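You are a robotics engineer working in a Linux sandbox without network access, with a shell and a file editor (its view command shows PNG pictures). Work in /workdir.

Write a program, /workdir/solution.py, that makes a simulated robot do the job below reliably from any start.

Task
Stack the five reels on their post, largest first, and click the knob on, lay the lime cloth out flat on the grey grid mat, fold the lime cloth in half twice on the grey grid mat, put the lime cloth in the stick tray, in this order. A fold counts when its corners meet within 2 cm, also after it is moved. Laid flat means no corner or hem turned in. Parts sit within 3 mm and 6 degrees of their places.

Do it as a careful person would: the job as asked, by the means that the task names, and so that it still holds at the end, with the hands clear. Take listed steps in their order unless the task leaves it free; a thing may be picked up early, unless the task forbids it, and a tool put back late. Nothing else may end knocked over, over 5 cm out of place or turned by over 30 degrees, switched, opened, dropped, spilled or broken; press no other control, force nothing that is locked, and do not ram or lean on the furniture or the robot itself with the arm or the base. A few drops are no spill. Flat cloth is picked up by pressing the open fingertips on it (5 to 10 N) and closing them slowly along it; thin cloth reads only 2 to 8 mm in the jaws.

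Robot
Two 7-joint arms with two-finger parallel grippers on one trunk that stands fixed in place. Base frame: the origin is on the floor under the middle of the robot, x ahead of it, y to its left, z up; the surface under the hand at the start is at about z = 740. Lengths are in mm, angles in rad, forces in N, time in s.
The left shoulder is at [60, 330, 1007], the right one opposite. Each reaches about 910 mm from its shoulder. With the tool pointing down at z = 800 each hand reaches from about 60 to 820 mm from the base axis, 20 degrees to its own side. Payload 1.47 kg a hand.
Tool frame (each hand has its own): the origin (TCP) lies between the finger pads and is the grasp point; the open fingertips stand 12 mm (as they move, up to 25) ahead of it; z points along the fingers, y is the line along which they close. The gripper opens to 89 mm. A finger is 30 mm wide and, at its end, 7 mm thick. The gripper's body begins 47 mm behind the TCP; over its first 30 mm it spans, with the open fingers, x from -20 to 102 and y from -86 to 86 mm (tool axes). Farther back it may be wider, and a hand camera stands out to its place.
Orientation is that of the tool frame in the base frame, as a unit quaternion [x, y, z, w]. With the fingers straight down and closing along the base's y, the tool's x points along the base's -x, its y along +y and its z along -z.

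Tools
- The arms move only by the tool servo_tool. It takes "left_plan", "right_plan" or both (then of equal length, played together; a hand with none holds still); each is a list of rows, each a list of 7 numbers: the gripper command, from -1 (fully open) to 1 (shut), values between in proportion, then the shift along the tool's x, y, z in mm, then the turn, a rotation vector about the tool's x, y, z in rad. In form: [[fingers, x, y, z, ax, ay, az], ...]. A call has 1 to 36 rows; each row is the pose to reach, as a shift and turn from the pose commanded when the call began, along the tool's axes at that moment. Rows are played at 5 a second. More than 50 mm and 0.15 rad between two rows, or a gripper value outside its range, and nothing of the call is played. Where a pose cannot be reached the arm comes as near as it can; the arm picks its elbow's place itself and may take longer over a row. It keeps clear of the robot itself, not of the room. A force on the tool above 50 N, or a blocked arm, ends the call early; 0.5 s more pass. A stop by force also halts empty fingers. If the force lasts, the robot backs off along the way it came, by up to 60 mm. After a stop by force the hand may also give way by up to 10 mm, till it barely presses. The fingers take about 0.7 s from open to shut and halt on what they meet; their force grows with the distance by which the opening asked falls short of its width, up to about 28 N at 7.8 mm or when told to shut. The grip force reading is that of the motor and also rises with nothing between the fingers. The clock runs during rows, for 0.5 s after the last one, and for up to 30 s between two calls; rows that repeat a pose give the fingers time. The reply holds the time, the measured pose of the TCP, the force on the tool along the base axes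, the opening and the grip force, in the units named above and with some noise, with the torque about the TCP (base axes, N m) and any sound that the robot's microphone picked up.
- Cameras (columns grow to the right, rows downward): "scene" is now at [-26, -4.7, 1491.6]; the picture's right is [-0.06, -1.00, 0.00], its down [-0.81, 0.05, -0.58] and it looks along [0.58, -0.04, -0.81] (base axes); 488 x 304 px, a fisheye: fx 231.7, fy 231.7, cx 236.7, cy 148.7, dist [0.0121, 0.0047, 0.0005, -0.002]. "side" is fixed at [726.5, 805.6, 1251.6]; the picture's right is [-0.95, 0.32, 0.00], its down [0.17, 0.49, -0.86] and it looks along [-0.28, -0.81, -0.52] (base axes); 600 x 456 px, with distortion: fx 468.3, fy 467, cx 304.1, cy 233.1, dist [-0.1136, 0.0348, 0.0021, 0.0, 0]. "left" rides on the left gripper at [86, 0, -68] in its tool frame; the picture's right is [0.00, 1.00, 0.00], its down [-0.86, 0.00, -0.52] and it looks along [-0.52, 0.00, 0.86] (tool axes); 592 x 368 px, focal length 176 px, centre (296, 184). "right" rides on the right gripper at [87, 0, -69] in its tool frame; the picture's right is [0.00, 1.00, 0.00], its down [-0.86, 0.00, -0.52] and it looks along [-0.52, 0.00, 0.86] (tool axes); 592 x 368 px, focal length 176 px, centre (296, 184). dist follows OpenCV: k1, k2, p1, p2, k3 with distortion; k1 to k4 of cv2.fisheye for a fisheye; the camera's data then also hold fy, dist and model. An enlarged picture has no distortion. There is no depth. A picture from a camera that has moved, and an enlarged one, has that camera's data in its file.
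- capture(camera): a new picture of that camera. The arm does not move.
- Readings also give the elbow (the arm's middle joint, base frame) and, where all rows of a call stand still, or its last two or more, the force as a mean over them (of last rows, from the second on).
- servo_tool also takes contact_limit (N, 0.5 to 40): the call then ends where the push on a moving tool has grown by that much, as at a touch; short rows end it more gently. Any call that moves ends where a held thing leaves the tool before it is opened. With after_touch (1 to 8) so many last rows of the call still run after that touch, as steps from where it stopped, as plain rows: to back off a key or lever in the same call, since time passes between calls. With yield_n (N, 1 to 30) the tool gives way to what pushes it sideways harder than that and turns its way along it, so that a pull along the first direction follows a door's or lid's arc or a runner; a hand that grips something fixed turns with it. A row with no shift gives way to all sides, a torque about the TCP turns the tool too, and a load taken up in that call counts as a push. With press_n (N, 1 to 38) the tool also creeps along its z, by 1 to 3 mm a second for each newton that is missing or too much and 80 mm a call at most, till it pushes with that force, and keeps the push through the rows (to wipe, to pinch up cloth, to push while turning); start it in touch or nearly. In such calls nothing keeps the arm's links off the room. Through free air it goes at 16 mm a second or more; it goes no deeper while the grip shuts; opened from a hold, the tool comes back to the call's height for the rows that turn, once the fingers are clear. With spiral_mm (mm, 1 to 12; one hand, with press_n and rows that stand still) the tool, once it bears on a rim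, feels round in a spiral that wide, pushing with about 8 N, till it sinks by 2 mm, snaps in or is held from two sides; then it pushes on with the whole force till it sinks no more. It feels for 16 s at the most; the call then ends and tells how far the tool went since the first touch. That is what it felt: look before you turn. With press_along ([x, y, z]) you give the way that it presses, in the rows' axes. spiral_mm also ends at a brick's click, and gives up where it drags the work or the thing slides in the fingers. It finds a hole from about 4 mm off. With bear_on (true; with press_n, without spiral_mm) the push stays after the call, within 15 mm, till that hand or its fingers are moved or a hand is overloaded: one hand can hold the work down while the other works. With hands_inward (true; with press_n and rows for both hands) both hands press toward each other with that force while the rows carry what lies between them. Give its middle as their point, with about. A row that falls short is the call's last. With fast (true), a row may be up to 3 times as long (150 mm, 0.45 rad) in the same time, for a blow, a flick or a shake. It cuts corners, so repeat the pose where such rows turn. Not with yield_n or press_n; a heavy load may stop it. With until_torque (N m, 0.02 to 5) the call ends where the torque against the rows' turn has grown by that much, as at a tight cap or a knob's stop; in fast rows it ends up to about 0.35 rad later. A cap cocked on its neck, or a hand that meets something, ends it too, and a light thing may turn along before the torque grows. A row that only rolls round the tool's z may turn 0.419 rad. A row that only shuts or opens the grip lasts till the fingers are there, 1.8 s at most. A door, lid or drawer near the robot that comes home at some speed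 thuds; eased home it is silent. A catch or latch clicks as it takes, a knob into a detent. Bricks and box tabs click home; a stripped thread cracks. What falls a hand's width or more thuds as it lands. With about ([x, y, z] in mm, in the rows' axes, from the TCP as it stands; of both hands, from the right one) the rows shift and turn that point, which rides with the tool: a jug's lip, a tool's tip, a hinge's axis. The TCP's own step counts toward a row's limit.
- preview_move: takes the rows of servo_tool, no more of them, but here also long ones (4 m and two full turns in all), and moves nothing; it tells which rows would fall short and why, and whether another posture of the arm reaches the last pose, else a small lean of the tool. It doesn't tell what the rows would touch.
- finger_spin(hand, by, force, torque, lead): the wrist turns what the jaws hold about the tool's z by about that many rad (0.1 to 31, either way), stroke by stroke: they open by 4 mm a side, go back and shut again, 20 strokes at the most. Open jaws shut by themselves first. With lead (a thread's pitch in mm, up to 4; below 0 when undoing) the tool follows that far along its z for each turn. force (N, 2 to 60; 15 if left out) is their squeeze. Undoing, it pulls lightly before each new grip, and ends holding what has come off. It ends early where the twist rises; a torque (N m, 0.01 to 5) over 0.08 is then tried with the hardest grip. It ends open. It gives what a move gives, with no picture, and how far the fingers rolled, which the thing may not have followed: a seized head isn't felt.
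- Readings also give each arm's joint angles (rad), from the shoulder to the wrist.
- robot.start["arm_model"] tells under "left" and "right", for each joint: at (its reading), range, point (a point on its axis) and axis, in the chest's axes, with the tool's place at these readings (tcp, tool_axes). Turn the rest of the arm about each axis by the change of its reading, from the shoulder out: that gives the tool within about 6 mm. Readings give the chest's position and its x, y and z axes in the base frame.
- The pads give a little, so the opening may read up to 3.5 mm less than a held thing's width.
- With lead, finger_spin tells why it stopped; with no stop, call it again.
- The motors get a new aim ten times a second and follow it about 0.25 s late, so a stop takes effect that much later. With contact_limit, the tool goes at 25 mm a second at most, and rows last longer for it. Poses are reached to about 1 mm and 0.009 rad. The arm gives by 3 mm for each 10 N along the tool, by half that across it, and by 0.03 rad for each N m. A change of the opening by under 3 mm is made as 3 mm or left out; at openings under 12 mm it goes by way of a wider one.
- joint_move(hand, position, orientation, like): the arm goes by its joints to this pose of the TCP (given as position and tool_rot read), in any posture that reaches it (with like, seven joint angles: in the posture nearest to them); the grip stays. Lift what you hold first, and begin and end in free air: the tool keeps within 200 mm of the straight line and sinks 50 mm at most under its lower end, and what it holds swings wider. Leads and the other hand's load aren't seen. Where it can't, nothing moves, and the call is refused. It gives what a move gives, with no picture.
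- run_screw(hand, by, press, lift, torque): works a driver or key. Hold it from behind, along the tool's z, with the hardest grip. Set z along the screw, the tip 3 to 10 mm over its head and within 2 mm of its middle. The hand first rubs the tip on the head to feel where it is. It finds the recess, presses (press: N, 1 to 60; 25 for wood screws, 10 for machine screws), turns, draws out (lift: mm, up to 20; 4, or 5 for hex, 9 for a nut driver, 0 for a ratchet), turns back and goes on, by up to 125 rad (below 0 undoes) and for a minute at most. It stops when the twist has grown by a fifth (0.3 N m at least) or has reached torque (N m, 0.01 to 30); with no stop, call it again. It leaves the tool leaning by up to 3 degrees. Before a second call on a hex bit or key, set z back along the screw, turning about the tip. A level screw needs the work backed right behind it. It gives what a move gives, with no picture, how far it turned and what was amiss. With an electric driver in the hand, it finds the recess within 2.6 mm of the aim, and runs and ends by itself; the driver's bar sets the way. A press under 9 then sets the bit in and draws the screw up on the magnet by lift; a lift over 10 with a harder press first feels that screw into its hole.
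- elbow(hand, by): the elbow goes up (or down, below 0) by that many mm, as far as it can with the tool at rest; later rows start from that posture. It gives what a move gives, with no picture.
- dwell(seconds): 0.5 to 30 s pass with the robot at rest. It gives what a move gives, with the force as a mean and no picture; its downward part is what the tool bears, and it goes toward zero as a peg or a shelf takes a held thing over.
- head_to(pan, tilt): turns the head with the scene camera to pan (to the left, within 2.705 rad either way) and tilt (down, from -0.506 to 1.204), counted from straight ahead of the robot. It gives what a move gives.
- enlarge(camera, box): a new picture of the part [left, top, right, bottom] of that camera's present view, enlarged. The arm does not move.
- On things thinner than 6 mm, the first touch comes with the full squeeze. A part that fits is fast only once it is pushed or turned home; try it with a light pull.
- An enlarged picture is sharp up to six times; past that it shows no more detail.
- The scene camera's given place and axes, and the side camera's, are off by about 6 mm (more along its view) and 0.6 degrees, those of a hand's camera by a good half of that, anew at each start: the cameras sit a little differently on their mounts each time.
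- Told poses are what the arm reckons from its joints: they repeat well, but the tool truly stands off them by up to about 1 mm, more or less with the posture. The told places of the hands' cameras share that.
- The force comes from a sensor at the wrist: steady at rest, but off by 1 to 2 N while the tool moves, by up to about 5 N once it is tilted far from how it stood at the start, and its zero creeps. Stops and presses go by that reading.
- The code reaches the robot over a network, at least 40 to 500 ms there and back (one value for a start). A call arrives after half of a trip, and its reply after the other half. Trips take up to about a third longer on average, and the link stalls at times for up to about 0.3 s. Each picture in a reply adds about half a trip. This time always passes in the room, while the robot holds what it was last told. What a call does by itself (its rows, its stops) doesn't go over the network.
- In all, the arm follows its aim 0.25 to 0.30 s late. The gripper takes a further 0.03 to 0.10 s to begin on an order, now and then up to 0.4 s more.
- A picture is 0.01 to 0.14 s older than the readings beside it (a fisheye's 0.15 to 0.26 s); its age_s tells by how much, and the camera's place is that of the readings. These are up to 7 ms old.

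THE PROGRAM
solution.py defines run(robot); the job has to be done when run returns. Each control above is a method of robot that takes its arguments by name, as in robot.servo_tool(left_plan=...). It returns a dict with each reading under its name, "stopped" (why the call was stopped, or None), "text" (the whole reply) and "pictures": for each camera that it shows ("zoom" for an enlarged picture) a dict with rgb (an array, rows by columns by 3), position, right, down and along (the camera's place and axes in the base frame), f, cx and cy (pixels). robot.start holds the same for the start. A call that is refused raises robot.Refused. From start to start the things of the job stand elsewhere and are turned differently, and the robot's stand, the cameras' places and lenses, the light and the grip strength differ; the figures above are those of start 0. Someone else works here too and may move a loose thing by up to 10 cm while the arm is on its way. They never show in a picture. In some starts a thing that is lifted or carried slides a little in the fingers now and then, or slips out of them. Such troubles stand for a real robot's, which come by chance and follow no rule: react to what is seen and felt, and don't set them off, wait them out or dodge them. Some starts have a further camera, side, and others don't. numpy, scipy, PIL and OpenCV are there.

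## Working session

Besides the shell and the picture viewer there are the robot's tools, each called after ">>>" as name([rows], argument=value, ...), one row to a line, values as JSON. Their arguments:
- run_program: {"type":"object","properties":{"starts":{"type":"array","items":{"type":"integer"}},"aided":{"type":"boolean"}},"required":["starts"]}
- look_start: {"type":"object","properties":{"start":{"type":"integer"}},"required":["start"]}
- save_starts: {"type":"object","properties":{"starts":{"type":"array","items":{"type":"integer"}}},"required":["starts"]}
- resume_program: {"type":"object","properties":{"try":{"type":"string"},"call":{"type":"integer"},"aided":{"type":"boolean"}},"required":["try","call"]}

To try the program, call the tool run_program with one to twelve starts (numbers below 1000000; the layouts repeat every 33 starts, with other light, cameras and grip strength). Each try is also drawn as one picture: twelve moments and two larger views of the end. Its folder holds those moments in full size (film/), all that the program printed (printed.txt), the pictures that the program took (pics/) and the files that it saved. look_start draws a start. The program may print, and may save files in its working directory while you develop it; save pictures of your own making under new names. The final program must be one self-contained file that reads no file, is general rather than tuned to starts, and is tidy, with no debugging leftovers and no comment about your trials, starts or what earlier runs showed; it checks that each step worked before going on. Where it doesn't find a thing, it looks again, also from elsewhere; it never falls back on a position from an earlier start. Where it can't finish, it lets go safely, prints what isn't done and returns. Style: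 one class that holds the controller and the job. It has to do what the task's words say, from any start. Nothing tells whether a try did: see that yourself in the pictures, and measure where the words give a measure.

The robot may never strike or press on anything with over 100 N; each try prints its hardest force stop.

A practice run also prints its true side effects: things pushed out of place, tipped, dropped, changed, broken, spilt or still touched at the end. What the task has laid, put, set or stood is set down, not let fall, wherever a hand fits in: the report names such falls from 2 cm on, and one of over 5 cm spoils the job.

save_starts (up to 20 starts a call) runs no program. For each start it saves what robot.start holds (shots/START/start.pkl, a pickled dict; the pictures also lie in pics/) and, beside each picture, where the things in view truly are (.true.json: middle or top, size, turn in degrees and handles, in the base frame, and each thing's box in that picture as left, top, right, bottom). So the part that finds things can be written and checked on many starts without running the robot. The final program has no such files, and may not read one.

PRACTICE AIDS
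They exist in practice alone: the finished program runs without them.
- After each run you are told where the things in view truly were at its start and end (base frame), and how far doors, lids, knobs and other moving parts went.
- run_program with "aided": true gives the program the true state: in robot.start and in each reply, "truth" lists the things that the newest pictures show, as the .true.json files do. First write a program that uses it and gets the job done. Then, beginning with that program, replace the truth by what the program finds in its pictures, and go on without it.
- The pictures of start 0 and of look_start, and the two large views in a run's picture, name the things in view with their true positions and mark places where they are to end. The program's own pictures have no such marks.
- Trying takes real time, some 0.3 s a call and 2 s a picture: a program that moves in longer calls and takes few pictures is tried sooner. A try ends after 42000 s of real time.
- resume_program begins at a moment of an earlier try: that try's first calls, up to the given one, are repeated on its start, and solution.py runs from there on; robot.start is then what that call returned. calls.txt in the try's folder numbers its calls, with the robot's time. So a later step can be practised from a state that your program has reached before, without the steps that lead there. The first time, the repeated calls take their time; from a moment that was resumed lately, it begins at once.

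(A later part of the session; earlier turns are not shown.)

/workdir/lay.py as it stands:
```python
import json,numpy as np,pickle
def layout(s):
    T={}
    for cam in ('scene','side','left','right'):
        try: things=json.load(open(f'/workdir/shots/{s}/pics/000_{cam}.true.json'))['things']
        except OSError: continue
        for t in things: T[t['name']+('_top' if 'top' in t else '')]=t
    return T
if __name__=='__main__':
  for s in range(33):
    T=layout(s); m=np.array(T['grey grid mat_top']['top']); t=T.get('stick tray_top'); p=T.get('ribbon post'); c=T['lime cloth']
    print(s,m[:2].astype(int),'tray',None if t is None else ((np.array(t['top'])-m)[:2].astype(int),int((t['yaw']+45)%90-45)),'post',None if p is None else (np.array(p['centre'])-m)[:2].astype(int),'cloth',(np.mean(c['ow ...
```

```bash
cd /workdir && cat dev/ctl.py dev/see.py
```

```text
class Job:
    def __init__(self, robot):
        self.robot = robot
        self.state = robot.start
        self.model = robot.start['arm_model']
        self.chest = np.array(robot.start['chest position'])
        self.opening = {hand: OPEN for hand in HANDS}
        self.mount = {hand: np.zeros(6) for hand in HANDS}
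        self.parked = set()
        self.mat = self.tray = None
        self.post = SimpleNamespace(name='post', radius=BASE_RADIUS, height=ROD_TOP - TABLE, place=None)
        self.reels = [SimpleNamespace(name=name, radius=radius, height=REEL_HEIGHT, place=None,
                                      rings=[(0, 5, DARK), (5.5, 11, WHITE), (11, radius - 3, colour), (radius - 3, radius, WHITE)],
                                      edge=(REEL_HEIGHT, radius - 3.2, np.log(np.divide(WHITE, colour))))
                      for name, radius, colour in REELS]
        self.knob = SimpleNamespace(name='knob', radius=KNOB_RADIUS, height=KNOB_HEIGHT, place=None,
                                    rings=[(0, 10, WHITE), (15, 21, GREY)], edge=(KNOB_HEIGHT / 2, KNOB_RADIUS, -np.ones(3)))
        self.mistaken = []
        self.loose = [*self.reels, self.knob]
        self.stacked = 0

    # ---- arms

    def call(self, name, **arguments):
        reply = getattr(self.robot, name)(**arguments)
        if 'left_position' in reply:
            self.state = reply
        return reply

    def tcp(self, hand):
        return np.array(self.state[hand + '_position'], float)

    def axes(self, hand):
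        return Rotation.from_quat(self.state[hand + '_tool_rot']).as_matrix()

    def width(self, hand):
        return self.state[hand + '_grip_width']

    def tip(self, hand):
        return self.tcp(hand) + self.axes(hand)[:, 2] * finger_length(self.opening[hand])

    def play(self, paths, **options):
        """Plays equally long lists of (TCP, axes, opening); returns why it was stopped, if it was."""
        self.parked -= set(paths)
        for first in range(0, len(next(iter(paths.values()))), 36):
            plans = {}
            for hand, path in paths.items():
                origin, axes, rows = self.tcp(hand), self.axes(hand), path[first:first + 36]
                plans[hand + '_plan'] = [
                    [float(np.clip(1 - 2 * width / OPEN, -1, 1)), *((point - origin) @ axes).tolist(),
                     *Rotation.from_matrix(axes.T @ goal).as_rotvec().tolist()] for point, goal, width in rows]
                self.opening[hand] = rows[-1][2]
            stopped = self.call('servo_tool', **plans, **options)['stopped']
            if stopped:
                return stopped
        return None

    def move(self, routes, step=30., **options):
        """Leads the fingertips of one or both hands along lists of (point, axes)."""
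        now = {hand: (self.tip(hand), self.axes(hand)) for hand in routes}
        paths = {hand: [] for hand in routes}
        for goals in zip(*routes.values()):
            goals = dict(zip(routes, goals))
            turns = {hand: Rotation.from_matrix(now[hand][1].T @ goals[hand][1]).as_rotvec() for hand in routes}
            count = 1 + int(max(max(norm(goals[h][0] - now[h][0]) / step, norm(turns[h]) / .11) for h in routes))
            for hand, path in paths.items():
                width = self.opening[hand]
                for share in np.arange(1, count + 1) / count:
                    axes = now[hand][1] @ turn(turns[hand], share)
                    point = now[hand][0] + (goals[hand][0] - now[hand][0]) * share
                    path.append((point - axes[:, 2] * finger_length(width), axes, width))
            now = goals
        return self.play(paths, **options)

    def go(self, hand, point, axes=None, step=30., **options):
        return self.move({hand: [(point, self.axes(hand) if axes is None else axes)]}, step, **options)

    def grip(self, widths, rows=1, **options):
        """Sets the openings with the arms standing still."""
        return self.play({hand: [(self.tcp(hand), self.axes(hand), width)] * rows
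                          for hand, width in widths.items()}, **options)

    def posture(self, hand, point, axes):
        """Joint angles with the elbow up that put the fingertips at the point, or None."""
        tcp = point - axes[:, 2] * finger_length(self.opening[hand])
        if stretch(hand, tcp, axes) > ARM_REACH:
            return None
        model, side = self.model[hand], 1 if hand == 'right' else -1
        outward = heading(tcp - WRIST * axes[:, 2] - SHOULDER[hand])
        roll = wrap(outward - np.arctan2(axes[0, 1], -axes[1, 1]))
        joints = vec(side * outward, .4, 0, 1.8, 0, .9 if axes[2, 2] < -.45 else -.4, side * roll)
        low, high = np.array(model['range']).T + [[.08], [-.08]]
        low[3] = .45
        for _ in range(40):
            place, rotation, joint_axes, points = forward_kinematics(model, joints)
            error = np.r_[(tcp - self.chest - place) / 300, Rotation.from_matrix(axes @ rotation.T).as_rotvec()]
            if norm(error) < 2e-3:
                return joints
            jacobian = np.vstack([np.cross(joint_axes, place - points).T / 300, joint_axes.T])
            jacobian[:, 2] = 0
            change = jacobian.T @ np.linalg.solve(jacobian @ jacobian.T + 1e-3 * np.eye(6), error)
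            joints = np.clip(joints + change * min(1, .4 / np.abs(change).max()), low, high)
        return None

    def within_reach(self, hand, point, axes):
        """The point, drawn toward the shoulder as far as the arm's length asks for."""
        inward = unit(at(SHOULDER[hand] - point, 0))
        while stretch(hand, point - axes[:, 2] * finger_length(self.opening[hand]), axes) > ARM_REACH - 4:
            point = point + 3 * inward
        return point

    def rise(self, *hands):
        """Lifts the hands to where they pass over everything."""
        routes = {}
        for hand in hands:
            tip, axes = self.tip(hand), self.axes(hand)
            if tip[2] < TRAVEL - 15:
                routes[hand] = [(self.within_reach(hand, at(tip, z), axes), axes)
                                for z in (min(tip[2] + 45, TRAVEL), TRAVEL)]
        if routes:
            self.move(routes)

    def fly(self, hand, point, axes):
        """Goes over everything to the point and arrives in a known posture."""
        self.rise(hand)
        self.parked.discard(hand)
        above, inward = at(point, max(point[2], TRAVEL)), unit(at(SHOULDER[hand] - point, 0))
        for back in (0, 60, 130, 200):
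            via = self.within_reach(hand, above + back * (inward + Z / 4), axes)
            joints = self.posture(hand, via, axes)
            if joints is None:
                continue
            try:
                self.call('joint_move', hand=hand, like=joints.tolist(),
                          position=(via - axes[:, 2] * finger_length(self.opening[hand])).tolist(),
                          orientation=Rotation.from_matrix(axes).as_quat().tolist())
            except self.robot.Refused as why:
                self.note('refused', hand, why, via, joints)
                continue
            if back or point[2] < TRAVEL:
                self.move({hand: [(self.within_reach(hand, goal, axes), axes) for goal in (above, point)]})
            return
        raise RuntimeError('the %s arm finds no way to a pose' % hand)

    def park(self, *hands):
        """Takes the hands to the sides, out of each other's way and out of the head's view."""
        self.rise(*hands)
        for hand in set(hands) - self.parked:
            outward = rad(65 if hand == 'left' else -65)
            self.fly(hand, at(SHOULDER[hand] + 330 * along(outward), 1040), frame(outward))
            self.parked.add(hand)

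    def use(self, hand):
        self.park(*(other for other in HANDS if other != hand))

    def obstacles(self, skip=None):
        """Everything that stands on the table as upright cylinders (x, y, radius, top)."""
        cylinders = [(*part.place[:2], part.radius, TABLE + part.height)
                     for part in self.loose if part is not skip and part.place is not None]
        if skip is not self.post:
            cylinders += [(*self.post.place[:2], radius, top) for radius, top in (
                (BASE_RADIUS, BASE_TOP), (self.reels[0].radius, BASE_TOP + self.stacked * REEL_HEIGHT), (KNOB_RADIUS, ROD_TOP + 12))]
        centre, yaw = self.tray
        for side in yaw + np.arange(4) * np.pi / 2:
            for offset in np.linspace(-110, 110, 19):
                cylinders.append((*(centre + 110 * along(side) + offset * along(side + np.pi / 2))[:2], 7, TABLE + 24))
        return np.array(cylinders)

    def clearance(self, point, axes, width, cylinders):
        """Least distance from the hand, with its fingertips at the point, to the cylinders and the wall."""
        spheres = hand_spheres(width)
        centres = point + (spheres[:, :3] - Z * finger_length(width)) @ axes.T
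        beside = np.linalg.norm(centres[:, None, :2] - cylinders[:, :2], axis=2) - cylinders[:, 2]
        above = centres[:, None, 2] - cylinders[:, 3]
        gaps = np.hypot(np.maximum(beside, 0), np.maximum(above, 0)) - spheres[:, 3:]
        return min(gaps.min(), (self.mat[0] + 305 - centres[:, 0] - spheres[:, 3]).min())

    # ---- cameras

    def corrected(self, camera, picture):
        """The picture with its axes as a matrix and, for a hand's camera, with the calibrated mount."""
        picture = dict(picture, position=np.array(picture['position'], float),
                       axes=np.array([picture['right'], picture['down'], picture['along']], float).T)
        if camera in HANDS:
            tool, mount = self.axes(camera), self.mount[camera]
            picture['position'] += tool @ mount[:3]
            picture['axes'] = turn(tool @ mount[3:], 1) @ picture['axes']
        return picture

    def look(self, camera, point, radius):
        """An enlarged picture of the disc with this radius round the point."""
        if camera == 'scene':
            view = self.head_view
        else:
            view, tool = dict(self.hand_view[camera]), self.axes(camera)
            view.update(position=self.tcp(camera) + tool @ view['position'], axes=tool @ view['axes'])
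        u, v = project(view, [point + radius * along(angle) for angle in np.arange(12) * np.pi / 6])
        rows, columns = view['rgb'].shape[:2]
        box = np.clip([u.min(), v.min(), u.max(), v.max()], 0, [columns - 12, rows - 12, columns, rows])
        box[2:] = np.maximum(box[2:], box[:2] + 12)
        reply = self.call('enlarge', camera=camera, box=[int(round(edge)) for edge in box])
        return self.corrected(camera, reply['pictures']['zoom'])

    def note_hand_cameras(self):
        """Keeps where each hand's camera is told to sit in its tool frame."""
        self.hand_view = {}
        for hand in HANDS:
            view, tool = self.corrected(hand, self.call('capture', camera=hand)['pictures'][hand]), self.axes(hand)
            self.hand_view[hand] = dict(view, position=(view['position'] - self.tcp(hand)) @ tool,
                                        axes=tool.T @ view['axes'])

    def turn_head(self, pan, tilt):
        self.call('head_to', pan=pan, tilt=tilt)
        self.call('dwell', seconds=.5)
        self.head_view = self.corrected('scene', self.call('capture', camera='scene')['pictures']['scene'])


    def calibrate(self, hand):
        """Finds how the hand's camera really sits, from views of the mat's grid as the wrist rolls."""
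        self.use(hand)
        self.grip({hand: OPEN})
        spot = self.mat + vec(-140, 140 if hand == 'left' else -140, 0)
        outward, views = heading(spot - SHOULDER[hand]), []
        for height, roll, aside in ((135, -1.4, 0), (135, 0, -60), (135, 0, 60), (135, 1.4, 0), (260, 1.4, -50), (260, -1.4, 50)):
            axes = frame(outward + roll)
            point = self.within_reach(hand, at(spot, MAT + height) + aside * along(outward + np.pi / 2), axes)
            (self.go if views else self.fly)(hand, point, axes)
            picture = self.look(hand, spot, 150)
            colours, places = top_view([picture], at(spot, MAT), 150, 1.5)
            clear = ndimage.binary_erosion(colours.max(2) > .5 * np.nanmedian(colours), iterations=18)
            views.append((picture['position'], self.axes(hand), relief(colours), clear))
        on_mat, matches = np.abs(places - self.mat).max(2) < MAT_SIDE / 2 - 6, []
        for first, second in combinations(views, 2):
            starts = cv2.goodFeaturesToTrack(first[2], 150, .15, 12, mask=np.uint8(on_mat & first[3] & second[3]))
            if starts is not None:
                flow = dict(nextPts=None, winSize=(25, 25), maxLevel=2)
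                ends = cv2.calcOpticalFlowPyrLK(first[2], second[2], starts, **flow)[0]
                back = cv2.calcOpticalFlowPyrLK(second[2], first[2], ends, **flow)[0]
                good = (np.abs(back - starts).max((1, 2)) < .5) & (np.abs(ends - starts).max((1, 2)) < 24)
                matches.append([(*view[:2], places[0, 0] + pixels[good, 0] @ np.array([Y, X]) / 1.5)
                                for view, pixels in ((first, starts), (second, ends))])

        def misfit(mount, scale):
            def place(position, tool, points):
                origin = position + tool @ mount[:3]
                return onto_plane(origin, origin + (points - position) @ turn(tool @ mount[3:], 1).T, MAT)
            gaps = np.concatenate([(place(*a) - place(*b))[:, :2] for a, b in matches])
            gaps /= np.sqrt(1 + (gaps ** 2).sum(1, keepdims=True) / scale ** 2)
            return np.r_[mount / np.repeat([6, .01], 3), gaps.ravel()]

        mount = np.zeros(6)
        for scale in (10, 2, .6):
            fit = least_squares(misfit, mount, x_scale=np.repeat([1, .003], 3), args=(scale,))
            mount = fit.x
        self.mount[hand] += mount
        return len(fit.fun) // 2, np.median(np.abs(fit.fun))

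    def view_from_above(self, hand, centre, radius):
        """A picture of the disc round the centre, taken by the hand's camera from over it."""
        self.use(hand)
        outward = heading(centre - SHOULDER[hand])
        self.fly(hand, at(centre, MAT + 1.75 * radius - 105) - 55 * along(outward), frame(outward, rad(15)))
        return self.look(hand, at(centre, MAT), radius)

    def notice(self, pictures, centre, half):
        """Takes down where the pictures show the post and the loose parts; returns the names of those that they show."""
        colours, places = top_view(pictures, at(centre, BASE_TOP - 1), half)

        def distance(point):
            return np.linalg.norm((places - point)[..., :2], axis=2)
        free, seen = np.ones(places.shape[:2], bool), set()
        for thing in (self.post, *self.loose):
            near = free & (thing.place is None or distance(thing.place) < 130)
            if near.any():
                score = wooden_rim(colours) + .25 if thing is self.post else likeness(colours, thing.rings)
                if thing is self.knob:
                    score = np.minimum(score, .55 + prominence(colours, 5, 20))
                for name, place in self.mistaken:
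                    near &= (name != thing.name) | (distance(place) > 25)
                self.note('score', thing, score * near, places)
                if (score * near).max() > .6:
                    thing.place = at(places.reshape(-1, 3)[(score * near).argmax()], TABLE)
                    seen.add(thing.name)
            if thing.name in seen or thing is self.post and thing.place is not None:
                for height in np.linspace(0, thing.height, 4):
                    free &= distance(onto_plane(pictures[0]['position'], thing.place + height * Z, BASE_TOP)) > thing.radius + 5
        return seen

    def survey(self):
        """Pictures of the whole table from the head."""
        self.park(*HANDS)
        self.turn_head(-.15, .9)
        return [self.look('scene', vec(x, y, TABLE), 260) for x in (420, 790) for y in (-520, -130, 260)]

    def search(self, thing):
        """Looks for a thing all over the table, from the head and then from the hands."""
        thing.place = None
        if thing.name in self.notice(self.survey(), *WORKPLACE):
            return
        for y, x in product((-500, -150, 200), (380, 700)):
            picture = self.view_from_above('right' if y < 0 else 'left', vec(x, y, TABLE), 260)
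            if thing.name in self.notice([picture], vec(x, y, TABLE), 280):
                return
        raise RuntimeError('the %s is not to be seen' % thing.name)

    def take_stock(self):
        """Finds the things of the job and calibrates the hands' cameras."""
        self.note_hand_cameras()
        pictures, (centre, half) = self.survey(), WORKPLACE
        self.mat = find_mat(*top_view(pictures, at(centre, MAT), half))[1]
        self.tray = find_tray(*top_view(pictures, at(centre, TRAY_RIM), half))[1:]
        self.notice(pictures, centre, half)
        for hand in HANDS:
            self.calibrate(hand)
        self.mat = find_mat(*top_view([self.view_from_above('right', self.mat, 240)], self.mat, 280))[1]
        self.view_tray()
        if self.post.place is None:
            self.search(self.post)

    def view_tray(self):
        centre = self.tray[0]
        score, *tray = find_tray(*top_view([self.view_from_above('left', centre, 220)], centre, 260))
        self.note('tray', score, *tray)
        if score < .25:
            score, *tray = find_tray(*top_view(self.survey(), at(WORKPLACE[0], TRAY_RIM), WORKPLACE[1]))
        if score < .25:
            raise RuntimeError('the tray is not to be seen')
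        self.tray = tray

    def view_cloth(self, centre, radius=230):
        """The cloth's outline, seen by the right hand's camera from straight above."""
        self.grip({'right': OPEN})
        for _ in range(3):
            picture = self.view_from_above('right', centre, radius)
            outline = Outline(*top_view([picture], at(centre, MAT + 1), radius + 40))
            if outline.whole:
                return outline
            centre, radius = outline.centre, max(radius + 30, 230)
        raise RuntimeError('the cloth is not wholly in view')
```

```bash
cd /workdir && cat dev/stack.py dev/cloth.py dev/aid.py dev/e42.py; cat mk.sh
```

```text
    # ---- reels and knob

    def grasp_pose(self, part, azimuth, tilt):
        """Where the open fingertips go so that, shut on the part, their lower corners stand just over the table."""
        axes = frame(azimuth, tilt)
        growth = finger_length(2 * part.radius) - finger_length(2 * part.radius + SPARE)
        return at(part.place, TABLE + 2.5) - 7 * along(azimuth) + 15 * axes[:, 0] - growth * axes[:, 2], axes

    def room_to_grasp(self, part, azimuth, tilt):
        tip, axes = self.grasp_pose(part, azimuth, tilt)
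        cylinders = self.obstacles(part)
        return min(self.clearance(tip + height * Z, axes, 2 * part.radius + SPARE, cylinders) for height in (0, 35, 70))

    def plan_grasp(self, part):
        """The hand, azimuth and tilt with which the part can be both picked up and put on the post."""
        options = []
        for hand, tilt in product(HANDS, rad([30, 38, 46] if self.stacked else [38, 46])):
            if self.plan_threading(hand, tilt, 20) is None:
                continue
            for azimuth in rad(np.arange(-180, 180, 15)):
                tip, axes = self.grasp_pose(part, azimuth, tilt)
                margin = self.margin(hand, tip, axes, 2 * part.radius)
                if margin > 10:
                    aside = abs(wrap(azimuth - heading(tip - SHOULDER[hand])))
                    options.append((3 * min(self.room_to_grasp(part, azimuth, tilt), 12) - 6 * aside - 30 * tilt
                                    + .04 * min(margin, 120), hand, azimuth, tilt))
        for _, hand, azimuth, tilt in sorted(options, reverse=True):
            if self.posture(hand, *self.grasp_pose(part, azimuth, tilt)) is not None:
                return hand, azimuth, tilt
        raise RuntimeError('the %s is out of reach' % part.name)

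    def plan_threading(self, hand, tilt, margin=0):
        """The azimuth from which the hand can lead a part down the rod, or None."""
        post, cylinders = self.post.place, self.obstacles(self.post)
        for azimuth in heading(post - SHOULDER[hand]) + rad([0, 20, -20, 40, -40, 60, -60, 80, -80, 100, -100]):
            axes, foot = frame(azimuth, tilt), at(post, BASE_TOP + 10)
            if self.clearance(foot, axes, 70, cylinders) > 5 and all(
                    self.margin(hand, point, axes) > margin and self.posture(hand, point, axes) is not None
                    for point in (foot, at(post, ROD_TOP + 30), at(post, TRAVEL) - 90 * along(azimuth))):
                return azimuth
        return None

    def pick(self, part):
        """Looks at the part from close by and grasps it. Returns the hand, its tilt and the part's foot in the tool frame."""
        for _ in range(8):
            if part.place is None:
                self.search(part)
            hand, azimuth, tilt = self.plan_grasp(part)
            room, (tip, axes) = self.room_to_grasp(part, azimuth, tilt), self.grasp_pose(part, azimuth, tilt)
            self.use(hand)
            self.grip({hand: 2 * part.radius + SPARE})
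            self.fly(hand, tip + 55 * Z, axes)
            if part.name not in self.notice([self.look(hand, part.place, 130)], part.place, 150):
                part.place = None
                continue
            moved = norm(self.grasp_pose(part, azimuth, tilt)[0] - tip)
            if moved > 30 or self.room_to_grasp(part, azimuth, tilt) < min(room, 5) - 1:
                continue
            height, radius, weights = part.edge
            score, centre = find_circle(self.look(hand, part.place + height * Z, 45), part.place + height * Z, radius, 7, weights)
            self.note('part', part, score, centre, hand, azimuth, tilt, room)
            if score < .25:
                self.mistaken.append((part.name, part.place))
                continue
            part.place = at(centre, TABLE)
            tip = self.grasp_pose(part, azimuth, tilt)[0]
            self.go(hand, tip + 30 * Z, axes)
            if not self.go(hand, tip, axes, 5, contact_limit=6) or self.tip(hand)[2] < tip[2] + 4:
                self.grip({hand: 0})
                if abs(self.width(hand) - 2 * part.radius + 1) < 3:
                    return hand, tilt, (part.place - self.tcp(hand)) @ self.axes(hand)
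                self.grip({hand: 2 * part.radius + SPARE})
        raise RuntimeError('the %s could not be grasped' % part.name)

    def holds(self, hand, part):
        return abs(self.width(hand) - 2 * part.radius) < 6

    def thread(self, part, hand, tilt, foot):
        """Leads the held part down the rod to its seat; tells whether it got there."""
        seat = BASE_TOP + self.stacked * REEL_HEIGHT
        height, radius, weights = part.edge
        for aside in (0 * X, 0 * X, *circle(2.5, 6)[0]):
            azimuth = self.plan_threading(hand, tilt)
            if azimuth is None:
                raise RuntimeError('the post is out of reach')
            axes = frame(azimuth, tilt)

            def tip_for(point):
                return point - axes @ (foot - Z * finger_length(0))
            post = self.post.place
            camera = axes @ (self.hand_view[hand]['position'] - foot)
            view = tip_for(at(post - camera, ROD_TOP + 20)) - 65 * along(azimuth)
            (self.go if norm(self.tip(hand) - view) < 140 and norm(self.axes(hand) - axes) < .1 else self.fly)(hand, view, axes)
            if not self.holds(hand, part):
                return False
            if 'post' not in self.notice([self.look(hand, post, 150)], post, 170):
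                self.search(self.post)
                continue
            if norm(self.post.place - post) > 25:
                continue
            expected = self.tcp(hand) + self.axes(hand) @ foot + height * Z
            score, centre = find_circle(self.look(hand, expected, 45), expected, radius, 9, None if part is self.knob else weights,
                                        1 + np.arange(-8, 6) / 100)
            self.note('held', part, score, centre, expected)
            if score > .5:
                foot = (centre - height * Z - self.tcp(hand)) @ self.axes(hand)
            rod = at(self.post.place, ROD_TOP - 3)
            score, centre = find_circle(self.look(hand, rod, 25), rod, 4.6, 10)
            self.note('rod', score, centre, rod)
            aim = (centre if score > .25 else rod) + aside
            self.move({hand: [(tip_for(at(aim, ROD_TOP + gap)), axes) for gap in (18, 6)]})
            if not self.go(hand, tip_for(at(aim, ROD_TOP - 10)), axes, 2, contact_limit=5):
                self.go(hand, tip_for(at(aim, seat + 8)), axes, 5, contact_limit=12)
                self.go(hand, tip_for(at(aim, seat - 5)), axes, 2, contact_limit=5)
            gap = (self.tcp(hand) + self.axes(hand) @ foot)[2] - seat
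            self.note('gap', gap)
            if self.state['stopped'] and gap < 8:
                return self.holds(hand, part)
            self.go(hand, at(self.tip(hand), tip_for(at(aim, ROD_TOP + 20))[2]), axes, 10)
        raise RuntimeError('the %s does not go on the rod' % part.name)

    def click(self, hand):
        """Presses the held knob home."""
        for force in (14, 24, 36):
            self.grip({hand: 0}, 8, press_n=force, press_along=(-Z @ self.axes(hand)).tolist())
            self.note('press', force, hand)
            if 'click' in str(self.state.get('heard')):
                return True
        return False

    def stack(self, part):
        for _ in range(6):
            hand, tilt, foot = self.pick(part)
            self.loose.remove(part)
            if self.thread(part, hand, tilt, foot):
                if part is self.knob:
                    self.click(hand)
                self.grip({hand: 2 * part.radius + SPARE})
                self.go(hand, self.tip(hand) - 30 * unit(at(self.axes(hand)[:, 2], 0)) + 12 * Z)
                self.stacked += part is not self.knob
                self.rise(hand)
                return
            self.note('lost', part)
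            self.loose.append(part)
            part.place = None
        raise RuntimeError('the %s keeps slipping' % part.name)

    # ---- cloth

    def margin(self, hand, point, axes, width=0.):
        """How much farther the arm could stretch with its fingertips at the point."""
        return ARM_REACH - stretch(hand, point - axes[:, 2] * finger_length(width), axes)

    def tilted(self, hand, point, axes, width=0., least=0.):
        """The axes, leant toward the shoulder as far as the arm's length asks for."""
        hinge = np.cross(unit(at(point - SHOULDER[hand], 0)), Z)
        leant = [turn(hinge, angle) @ axes for angle in rad(np.arange(least, 51, 2))]
        return next((option for option in leant if self.margin(hand, point, option, width) > 5), leant[-1])

    def room(self, routes, width):
        """The least that is left of reach and of distance to things along these routes."""
        cylinders = self.obstacles()
        return min(min(self.margin(hand, *pose, width), self.clearance(*pose, width, cylinders) - 8)
                   for hand, route in routes.items() for pose in route)

    def lower(self, holds, width):
        """Brings the fingertips of each hand to just above the cloth at its (point, axes)."""
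        if len(holds) == 1:
            self.use(*holds)
        for hand in sorted(holds, key=self.parked.__contains__):
            self.fly(hand, at(holds[hand][0], MAT + 45), holds[hand][1])
        self.grip(dict.fromkeys(holds, width))
        self.move({hand: [(at(point, MAT + 5 + np.abs(axes[2, :2]) @ [15, width / 2 + 7]), axes)]
                   for hand, (point, axes) in holds.items()})

    def let_go(self, width, *hands):
        self.grip(dict.fromkeys(hands, width))
        self.move({hand: [(self.tip(hand) - 60 * self.axes(hand)[:, 2], self.axes(hand))] for hand in hands}, 15)

    def drag(self, routes):
        """Presses the fingertips on the cloth and leads them along the routes."""
        self.lower({hand: route[0] for hand, route in routes.items()}, DRAG_WIDTH)
        self.grip(dict.fromkeys(routes, DRAG_WIDTH), 4, press_n=3)
        self.move({hand: [(at(point, self.tip(hand)[2]), axes) for point, axes in route[1:]]
                   for hand, route in routes.items()}, 12, press_n=3)
        self.let_go(DRAG_WIDTH, *routes)

    def shift(self, centre, goal, angle):
        """Moves and turns the open cloth with both hands far apart, so that it stays smooth."""
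        options, shares = [], np.linspace(0, 1, 2 + int(abs(angle) / .15))
        for left, right in product(rad(np.arange(60, 181, 20)), rad(np.arange(-150, -29, 20))):
            across, routes = along(left) - along(right), {}
            for hand, side, sign in zip(HANDS, (left, right), (1, -1)):
                points = [at(centre + share * (goal - centre) + 110 * along(side + share * angle), MAT) for share in shares]
                routes[hand] = [(point, self.tilted(hand, point, frame(heading(sign * across) + share * angle), DRAG_WIDTH))
                                for point, share in zip(points, shares)]
            poses = [(hand, *pose) for hand, route in routes.items() for pose in route]
            if norm(across) > 1.2 and all(abs(self.roll(*pose)) < 2.6 for pose in poses):
                tilt = max(np.arccos(-axes[2, 2]) for _, _, axes in poses)
                options.append((10 * min(self.room(routes, DRAG_WIDTH), 5) + 110 * norm(across) - 100 * tilt
                                + 10 * unit(across)[1], routes))
        self.drag(max(options, key=lambda option: option[0])[1])

    def roll(self, hand, point, axes):
        return wrap(np.arctan2(axes[0, 1], -axes[1, 1]) - heading(point - WRIST * axes[:, 2] - SHOULDER[hand]))

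    def pinch(self, holds, width):
        """Gathers a ridge of flat cloth with each hand at its (point, axes)."""
        self.lower(holds, width)
        self.grip(dict.fromkeys(holds, width), 4, press_n=7)
        self.play({hand: [(self.tcp(hand), self.axes(hand), opening) for opening in (*np.linspace(width, 14, 5)[1:], 0, 0)]
                   for hand in holds}, press_n=7)

    def plan_folds(self, outline):
        """The holds at the middles of the side hems, the routes of the first fold and that of the second."""
        near_left, near_right, far_right, far_left = outline.corners(X)
        ahead = unit(far_left + far_right - near_left - near_right)
        left = np.cross(Z, ahead)
        points = {'left': outline.rim((near_left + far_left) / 2 + 1.5 * ahead, left) - 23 * left,
                  'right': outline.rim((near_right + far_right) / 2 - ahead, -left) + 26 * left}
        grips = {'left': frame(heading(left)), 'right': frame(heading(-left))}
        pitch = next(angle for angle in rad(np.arange(0, 60, 2))
                     if self.margin('left', points['left'], turn(ahead, -angle) @ grips['left'], 40) > 5)
        grips['left'] = turn(ahead, -pitch) @ grips['left']
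        steps = [(None, 60, 0), (None, 126, 12), (None, 161, 25), (206, 158, 25), (186, 144, 25), (126, 121, 25),
                 (86, 86, 25), (30, 28, 20), (0, 8, 18)]
        options = []
        for back, aside, last_lean in product(range(45, 156, 22), (26, 6, -14), (25, 5)):
            end = ((self.mat - outline.centre) @ ahead - back) * ahead + ((self.mat - outline.centre) @ left + aside) * left
            routes = {hand: [(at(point if run is None else point + end + run * ahead, MAT + height),
                              turn(left, -rad(lean)) @ grips[hand]) for run, height, lean in steps]
                      for hand, point in points.items()}
            start, finish = routes['left'][-1][0], routes['right'][-1][0] + 7 * left
            swing, tilt = [], 0
            for angle in np.linspace(0, np.pi, 13)[1:]:
                radial = np.cos(angle) * left + np.sin(angle) * ahead
                point = (start + finish) / 2 + np.cos(angle) * (start - finish) / 2 + 105 * np.sin(angle) * ahead
                point[2] = MAT + np.interp(angle, [0, .6, 1.2, 2.2, 2.9, np.pi], [8, 44, 55, 55, 30, 19])
                lean = np.interp(angle, [0, .5, 1, np.pi], [-18, 0, 15, last_lean])
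                axes = turn(radial, rad(lean)) @ frame(heading(radial), -pitch * max(0, 1 - angle))
                swing.append((point, self.tilted('left', point, axes, least=np.interp(angle, [.8, 2], [0, 25]))))
                tilt = max(tilt, np.arccos(min(1, axes[:, 2] @ swing[-1][1][:, 2])))
            room = min(self.room(routes, 18), self.room({'left': swing}, 18))
            options.append((10 * min(room, 4) - 100 * tilt - .05 * back + .05 * aside + .5 * last_lean, routes, swing,
                            (back, aside, last_lean, np.degrees(pitch), np.degrees(tilt), room)))
        _, routes, swing, info = max(options, key=lambda option: option[0])
        print('plan', np.round(info))
        return {hand: (points[hand], grips[hand]) for hand in HANDS}, routes, swing

    def fold(self, outline):
        """Lays the hanging halves down toward the robot, then swings the fold's left end over the hems onto its right end."""
        holds, routes, swing = self.plan_folds(outline)
        self.pinch(holds, 40)
        self.move(routes, 12)
        self.let_go(18, 'right')
        self.park('right')
        self.note('F1')
        self.move({'left': swing}, 12)
        self.let_go(18, 'left')
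        return swing[-1][0] + 50 * Y + 65 * X

    def to_tray(self, outline):
        """Takes the middle of the second fold and draws the pack over the rim into the tray."""
        hand, (tray, yaw) = 'left', self.tray
        corners, entry, tray = outline.corners(Y), along(yaw + np.pi / 2), tray + 20 * along(yaw)
        outward = np.cross(unit(corners[3] - corners[2]), Z)
        edge = outline.rim(corners[2:].mean(0) + 25 * np.cross(outward, Z), outward)

        def leaning(way, lean, pitch):
            return turn(np.cross(Z, way), rad(lean)) @ frame(heading(way) - np.pi / 2, rad(pitch))

        def least_pitch(point, way, lean, width):
            return next((pitch for pitch in range(0, 36, 3) if self.margin(hand, point, leaning(way, lean, pitch), width) > 10), 36)
        lean, depth = 30, 21
        width = (depth + 9) / np.cos(rad(lean))
        pitch = least_pitch(edge, outward, lean, width)
        axes = leaning(outward, lean, pitch)
        across, low = axes[:, 1] * np.sign(axes[:, 1] @ outward), .5 + 7 * np.sin(rad(lean)) + 15 * np.sin(rad(pitch))

        def pose(opening):
            gap = max(opening, 4)
            point = at(edge - depth * outward + gap * np.cos(rad(lean)) * outward, MAT + low) - across * gap / 2
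            return point - axes[:, 2] * finger_length(opening), axes, opening
        self.use(hand)
        point = pose(width)[0] + axes[:, 2] * finger_length(width)
        self.fly(hand, point + 50 * Z, axes)
        self.grip({hand: width})
        self.go(hand, point, axes, 15)
        self.play({hand: [pose(opening) for opening in (width, *np.linspace(width, 14, int((width - 10) / 3.5))[1:], 7, 0, 0)]})
        self.note('loop', pitch)
        tip, before, high = self.tip(hand), at(tray, MAT) - (TRAY_SIDE / 2 + 35) * entry, 40
        way = unit(at(before - 25 * entry - tip, 0))
        stops = [(tip + 15 * outward, 14, outward, 30), (tip + 40 * way, 14, way, 30), (before - 35 * entry, 20, way, 30)]
        stops += [(tray + run * entry, height, entry, lean) for run, height, lean in
                  ((-150, high, 35), (-60, high, 35), (0, high - 10, 35), (35, 28, 30), (58, 14, 30))]
        route = [(at(point, MAT + height), leaning(way, lean, least_pitch(at(point, MAT + height), way, lean, 0)))
                 for point, height, way, lean in stops]
        self.move({hand: route[:3]}, 12)
        self.note('dragged')
        self.move({hand: route[3:]}, 12)
        self.let_go(22, hand)
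import pickle, time, json
from PIL import Image
np.set_printoptions(precision=1, suppress=True, linewidth=200)
class Dev(Job):
    T = {}; shots = []; n = 0
    def __init__(self, robot):
        super().__init__(robot); self.t0 = time.time()
        if self.model is None: self.model = pickle.load(open('/workdir/shots/0/start.pkl', 'rb'))['arm_model']
        for t in robot.start.get('truth', []): self.T[t['name'] + ('_top' if 'top' in t else '')] = t
        for h in HANDS:
            if robot.start[h + '_grip_width'] < 80: self.opening[h] = robot.start[h + '_grip_width'] if robot.start[h + '_grip_width'] > 10 else 0
    def call(self, name, **k):
        r = super().call(name, **k)
        for t in r.get('truth', []): self.T[t['name'] + ('_top' if 'top' in t else '')] = t
        if r.get('stopped') and 'changed by as much' not in r['stopped']: print('  stop:', name, r['stopped'][:80])
        if 'out of reach' in r['text']: print('  SHORT', name, [l for l in r['text'].split('\n') if 'out of reach' in l][0][:100])
        return r
    def keep(self, tag, cam, pic):
        self.shots.append(dict(tag=tag, cam=cam, pic=pic, T=dict(self.T), tcp=self.tcp(cam) if cam in HANDS else None, tool=self.axes(cam) if cam in HANDS else None))
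        self.n += 1; Image.fromarray(pic['rgb']).save('v%02d_%s.png' % (self.n, tag.replace(' ', '_')))
        pickle.dump(self.shots, open('shots.pkl', 'wb'))
    def side(self, P, size, tag):
        c = self.robot.start['pictures'].get('side')
        if c is None: return
        d = P - c['position']; x, y, z = d @ c['right'], d @ c['down'], d @ c['along']
        u, v, half = c['cx'] + c['f'] * x / z, c['cy'] + c['f'] * y / z, c['f'] * size / 2 / norm(d)
        z = self.call('enlarge', camera='side', box=[int(max(u - half, 0)), int(max(v - half * .7, 0)), int(min(u + half, 600)), int(min(v + half * .7, 456))])['pictures']['zoom']
        self.n += 1; Image.fromarray(z['rgb']).save('v%02d_%s.png' % (self.n, tag))
    def C(self, msg=None, fresh=True):
        if fresh: self.call('capture', camera='side' if 'side' in self.robot.start['pictures'] else 'scene')
        t = self.T['lime cloth']; C = np.array(t['own_corners'])
        if msg: print(msg, C.astype(int).tolist(), 'gap %.0f' % max(norm(p - q) for p in C for q in C), 'top', t['top_z'], t['lies_open'])
        return C
    def aided_scene(self):
        self.note_hand_cameras(); self.park(*HANDS); self.turn_head(-.15, .9); T = self.T
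        self.post.place = at(T['ribbon post']['centre'], TABLE); self.mat = vec(*T['grey grid mat_top']['top']); self.tray = (vec(*T['stick tray_top']['top']), rad((T['stick tray_top']['yaw'] + 45) % 90 - 45))
        self.loose = []; self.stacked = 5
    def layout(self):
        best = []
        for s in range(33):
            e = []
            for cam in ('scene', 'side', 'left', 'right'):
                try: T = json.load(open(f'/workdir/shots/{s}/pics/000_{cam}.true.json'))['things']
                except OSError: continue
                e += [norm(np.subtract(t['centre'], self.T[t['name']]['centre'])) for t in T if 'reel' in t['name'] and t['name'] in self.T]
            best.append((np.median(e), s))
        return min(best)[1]
    def st(self, msg): print(msg, *['%s %.1f/%.0f' % (h[0], self.width(h), self.state[h + '_grip_force']) for h in HANDS])
TN = lambda n: {'knob': 'post knob', 'post': 'ribbon post'}.get(n, n.replace(' reel', ' satin reel'))
def run(robot):
    j = Dev(robot); line = []; low = {}
    def true(n): return vec(*j.T[TN(n)]['centre']) if TN(n) in j.T else vec(0, 0, 0)
    def note(tag, *a):
        if tag == 'score':
            t, sc, pl = a; near = np.linalg.norm((pl - true(t.name))[..., :2], axis=2) < 28
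            if sc[~near].max() > .58 and sc[~near].max() > (sc * near).max() - .1: print('  FALSE', t.name, '%.2f/%.2f' % ((sc * near).max(), sc[~near].max()), len(j.shots))
        if tag == 'part': line.append('%s %s %.0f/%.0f r%.0f | %.2f %s' % (a[0].name[:3], a[3][0], *np.degrees(a[4:6]), a[6], a[1], (a[2] - true(a[0].name))[:2]))
        if tag == 'held': line.append('held %.2f %s err %s' % (a[1], a[2] - a[3], a[2] - true(a[0].name) - Z * (a[0].edge[0] - a[0].height / 2)))
        if tag == 'rod': line.append('rod %.2f %s' % (a[0], (a[1] - true('post'))[:2]))
        if tag == 'gap': print(*line, 'gap %.1f' % a[0]); line.clear()
        if tag == 'press': print('press', a[0], j.state.get('heard'), j.tip(a[1])[2].round(1))
        if tag == 'refused': print('REFUSED', a[0], str(a[1])[:150], a[2], a[3], np.array(j.state[a[0] + '_joint angles']))
        if tag == 'tray': print('tray %.2f' % a[0], (a[1] - j.T['stick tray_top']['top'])[:2], 'mat', (j.mat - j.T['grey grid mat_top']['top'])[:2])
        if tag == 'lost': print(*line, 'LOST', a[0].name); line.clear()
    j.note = note; look = j.look
    def spy(cam, p, r):
        pic = look(cam, p, r); j.shots.append(dict(tag=r, cam=cam, pic=pic, T=dict(j.T), at=p)); return pic
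    j.look = spy
    try:
        j.take_stock()
        for part in list(j.loose): j.stack(part)
        j.park(*HANDS); j.look('scene', at(j.post.place, 800), 110)
    except Exception as e:
        import traceback; print(*line, 'ERR', repr(e), [f.name for f in traceback.extract_tb(e.__traceback__)][1:6])
    pickle.dump(j.shots, open('shots.pkl', 'wb'))
cat dev/core.py dev/vis.py dev/ctl.py dev/see.py dev/stack.py dev/cloth.py dev/aid.py dev/$1.py > solution.py; python3 -c "import solution"
```

```bash
cd /workdir; cat dev/lib.py dev/offline.py dev/flat.py dev/e41.py; nproc
```

```text
import pickle, sys, glob
src = ''.join(open('/workdir/dev/%s.py' % n).read() for n in ('core', 'vis'))
exec(src)
from PIL import Image
np.set_printoptions(precision=1, suppress=True, linewidth=200)
def save(img, name='/workdir/pics/m.png'):
    Image.fromarray(np.clip(np.nan_to_num(img), 0, 255).astype(np.uint8)).save(name)
def mosaic(pics, z=756):
    xs, ys = np.arange(230, 1000.), np.arange(-680, 480.)
    x, y = np.meshgrid(xs, ys, indexing='ij'); places = np.stack([x, y, np.full_like(x, z)], -1)
    out = np.full(places.shape, np.nan, np.float32); best = np.full(x.shape, -1e9)
    for p in pics:
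        c = sample(p, places); u, v = project(p, places); h, w = p['rgb'].shape[:2]
        m = np.minimum(np.minimum(u, w - u), np.minimum(v, h - v)); take = (m > best) & ~np.isnan(c[..., 0])
        out[take] = c[take]; best[take] = m[take]
    return out, places
import sys; sys.path.insert(0,'/workdir')
import pickle, numpy as np, solution as S
from lay import layout
class R: pass
def job(s):
    r=R(); r.start=pickle.load(open(f'/workdir/shots/{s}/start.pkl','rb')); j=S.Job(r); T=layout(s)
    j.mat=S.vec(*T['grey grid mat_top']['top']); t=T.get('stick tray_top'); j.tray=(S.vec(*t['top']),S.rad((t['yaw']+45)%90-45)); j.post=S.vec(*T['ribbon post']['centre']); j.stacked=5
    return j,T
class Square:
    def __init__(s,c): s.centre=c
    def corners(s,a): return s.centre+151*np.array([[-1,1,0],[-1,-1,0],[1,-1,0],[1,1,0]])
    def rim(s,p,o): return p
if __name__=='__main__':
  for s in range(33):
    j,T=job(s); print(s,end=' '); j.plan_folds(Square(j.mat+[-15,18,0]))

    def reaching(self, hand, point, axes):
        """The axes, tilted away from the shoulder as far as the point's distance asks for."""
        across = np.cross(unit(at(point - SHOULDER[hand], 0)), Z)
        for tilt in rad(np.arange(0, 81, 2)):
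            tilted = turn(across, tilt) @ axes
            if stretch(hand, point - tilted[:, 2] * finger_length(0), tilted) < ARM_REACH - 8:
                break
        return tilted
P = dict(slide=0, f=6, b1l=1.5, b1r=-1, d=17, h=1., d_end=5, extra=2, stroke=None, t_lean=45, t_in=22, t_low=.5, t_high=55, t_side=0)
def corners(j, tag, fresh=True):
    C = j.C(fresh=fresh)[[1, 2, 3, 0]]; R = (C - C[0])[1:]
    print(tag, 'long', *(-R[:, 1]).round().astype(int), 'hemward', *R[:, 0].round().astype(int), 'GAP %.0f' % max(norm(p - q) for p in C for q in C), 'jaws %.1f %.1f' % (j.width('left'), j.width('right')))
    return C
def strip(j, tag, fresh=True):
    C = j.C(fresh=fresh); ey = unit(at(C[0] + C[3] - C[1] - C[2], 0)); ex = np.cross(ey, Z)
    print(tag, 'far-near L %.0f R %.0f' % ((C[3] - C[0]) @ ex, (C[2] - C[1]) @ ex), 'lat %.0f %.0f' % ((C[3] - C[0]) @ ey, (C[2] - C[1]) @ ey), 'at', (C[[0, 3]].mean(0) - j.mat)[:2].round(), 'jaws %.1f' % j.width('right'))
def run(robot):
    try: go(robot)
    except Exception as e:
        import traceback; print('ERR', repr(e), [f.name for f in traceback.extract_tb(e.__traceback__)][2:6])
def go(robot):
    j = Dev(robot); j.aided_scene(); j.parts = []; j.stacked = 5; mat = j.mat; n = j.layout(); P.update(PAR.get(n, {})); print(PAR.get(n))
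    look = j.look; j.tag = 'look'
    def note(tag, *a):
        if tag == 'F1': strip(j, tag)
    j.note = note
    def spy(cam, p, r):
        pic = look(cam, p, r); j.keep(j.tag, cam, pic); return pic
    j.keep('head', 'scene', j.head_view)
    for x in (420, 790):
        for y in (-520, -130, 260): j.keep('survey', 'scene', j.look('scene', vec(x, y, 750), 260))
    j.calibrate('right'); j.look = spy
    o = j.view_cloth(j.C().mean(0), 240); C = o.corners(along(rad(12))); a = heading(C[2] + C[3] - C[0] - C[1])
    j.shift(C.mean(0), mat + vec(-15, 18, 0), -a)
    o = j.view_cloth(mat); C = o.corners(X); 0 and print('squared', (C.mean(0) - mat)[:2].round(), 'yaw %.1f' % np.degrees(heading(C[2] + C[3] - C[0] - C[1])), 'area', o.area, np.linalg.norm(C - np.roll(C, 1, 0), axis=1).round())
    c = j.fold(o); j.tag = 'pack'
    o = j.view_cloth(c, 150); corners(j, 'F2', 0)
    j.to_tray(o)
    j.park('left'); C = corners(j, 'TRAY'); print((o.centre - mat)[:2].round(), (C.mean(0) - j.tray[0])[:2].round()); j.keep('tray', 'scene', look('scene', j.tray[0], 150))
P.update(extra=-7, d_end=-1, minor=105, hi=55, low=19, tilt=25, t_high=40)
PAR = {1: dict(t_lean=30), 2: dict(t_lean=30, t_side=30), 4: dict(t_side=30), 6: dict(t_lean=37, t_side=15), 7: dict(t_lean=30, t_side=45),
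       16: dict(t_lean=20, t_side=15), 22: dict(t_lean=30, t_side=15, t_in=18), 23: dict(t_lean=37, t_side=30, t_high=36), 30: dict(t_side=45)}
2
```

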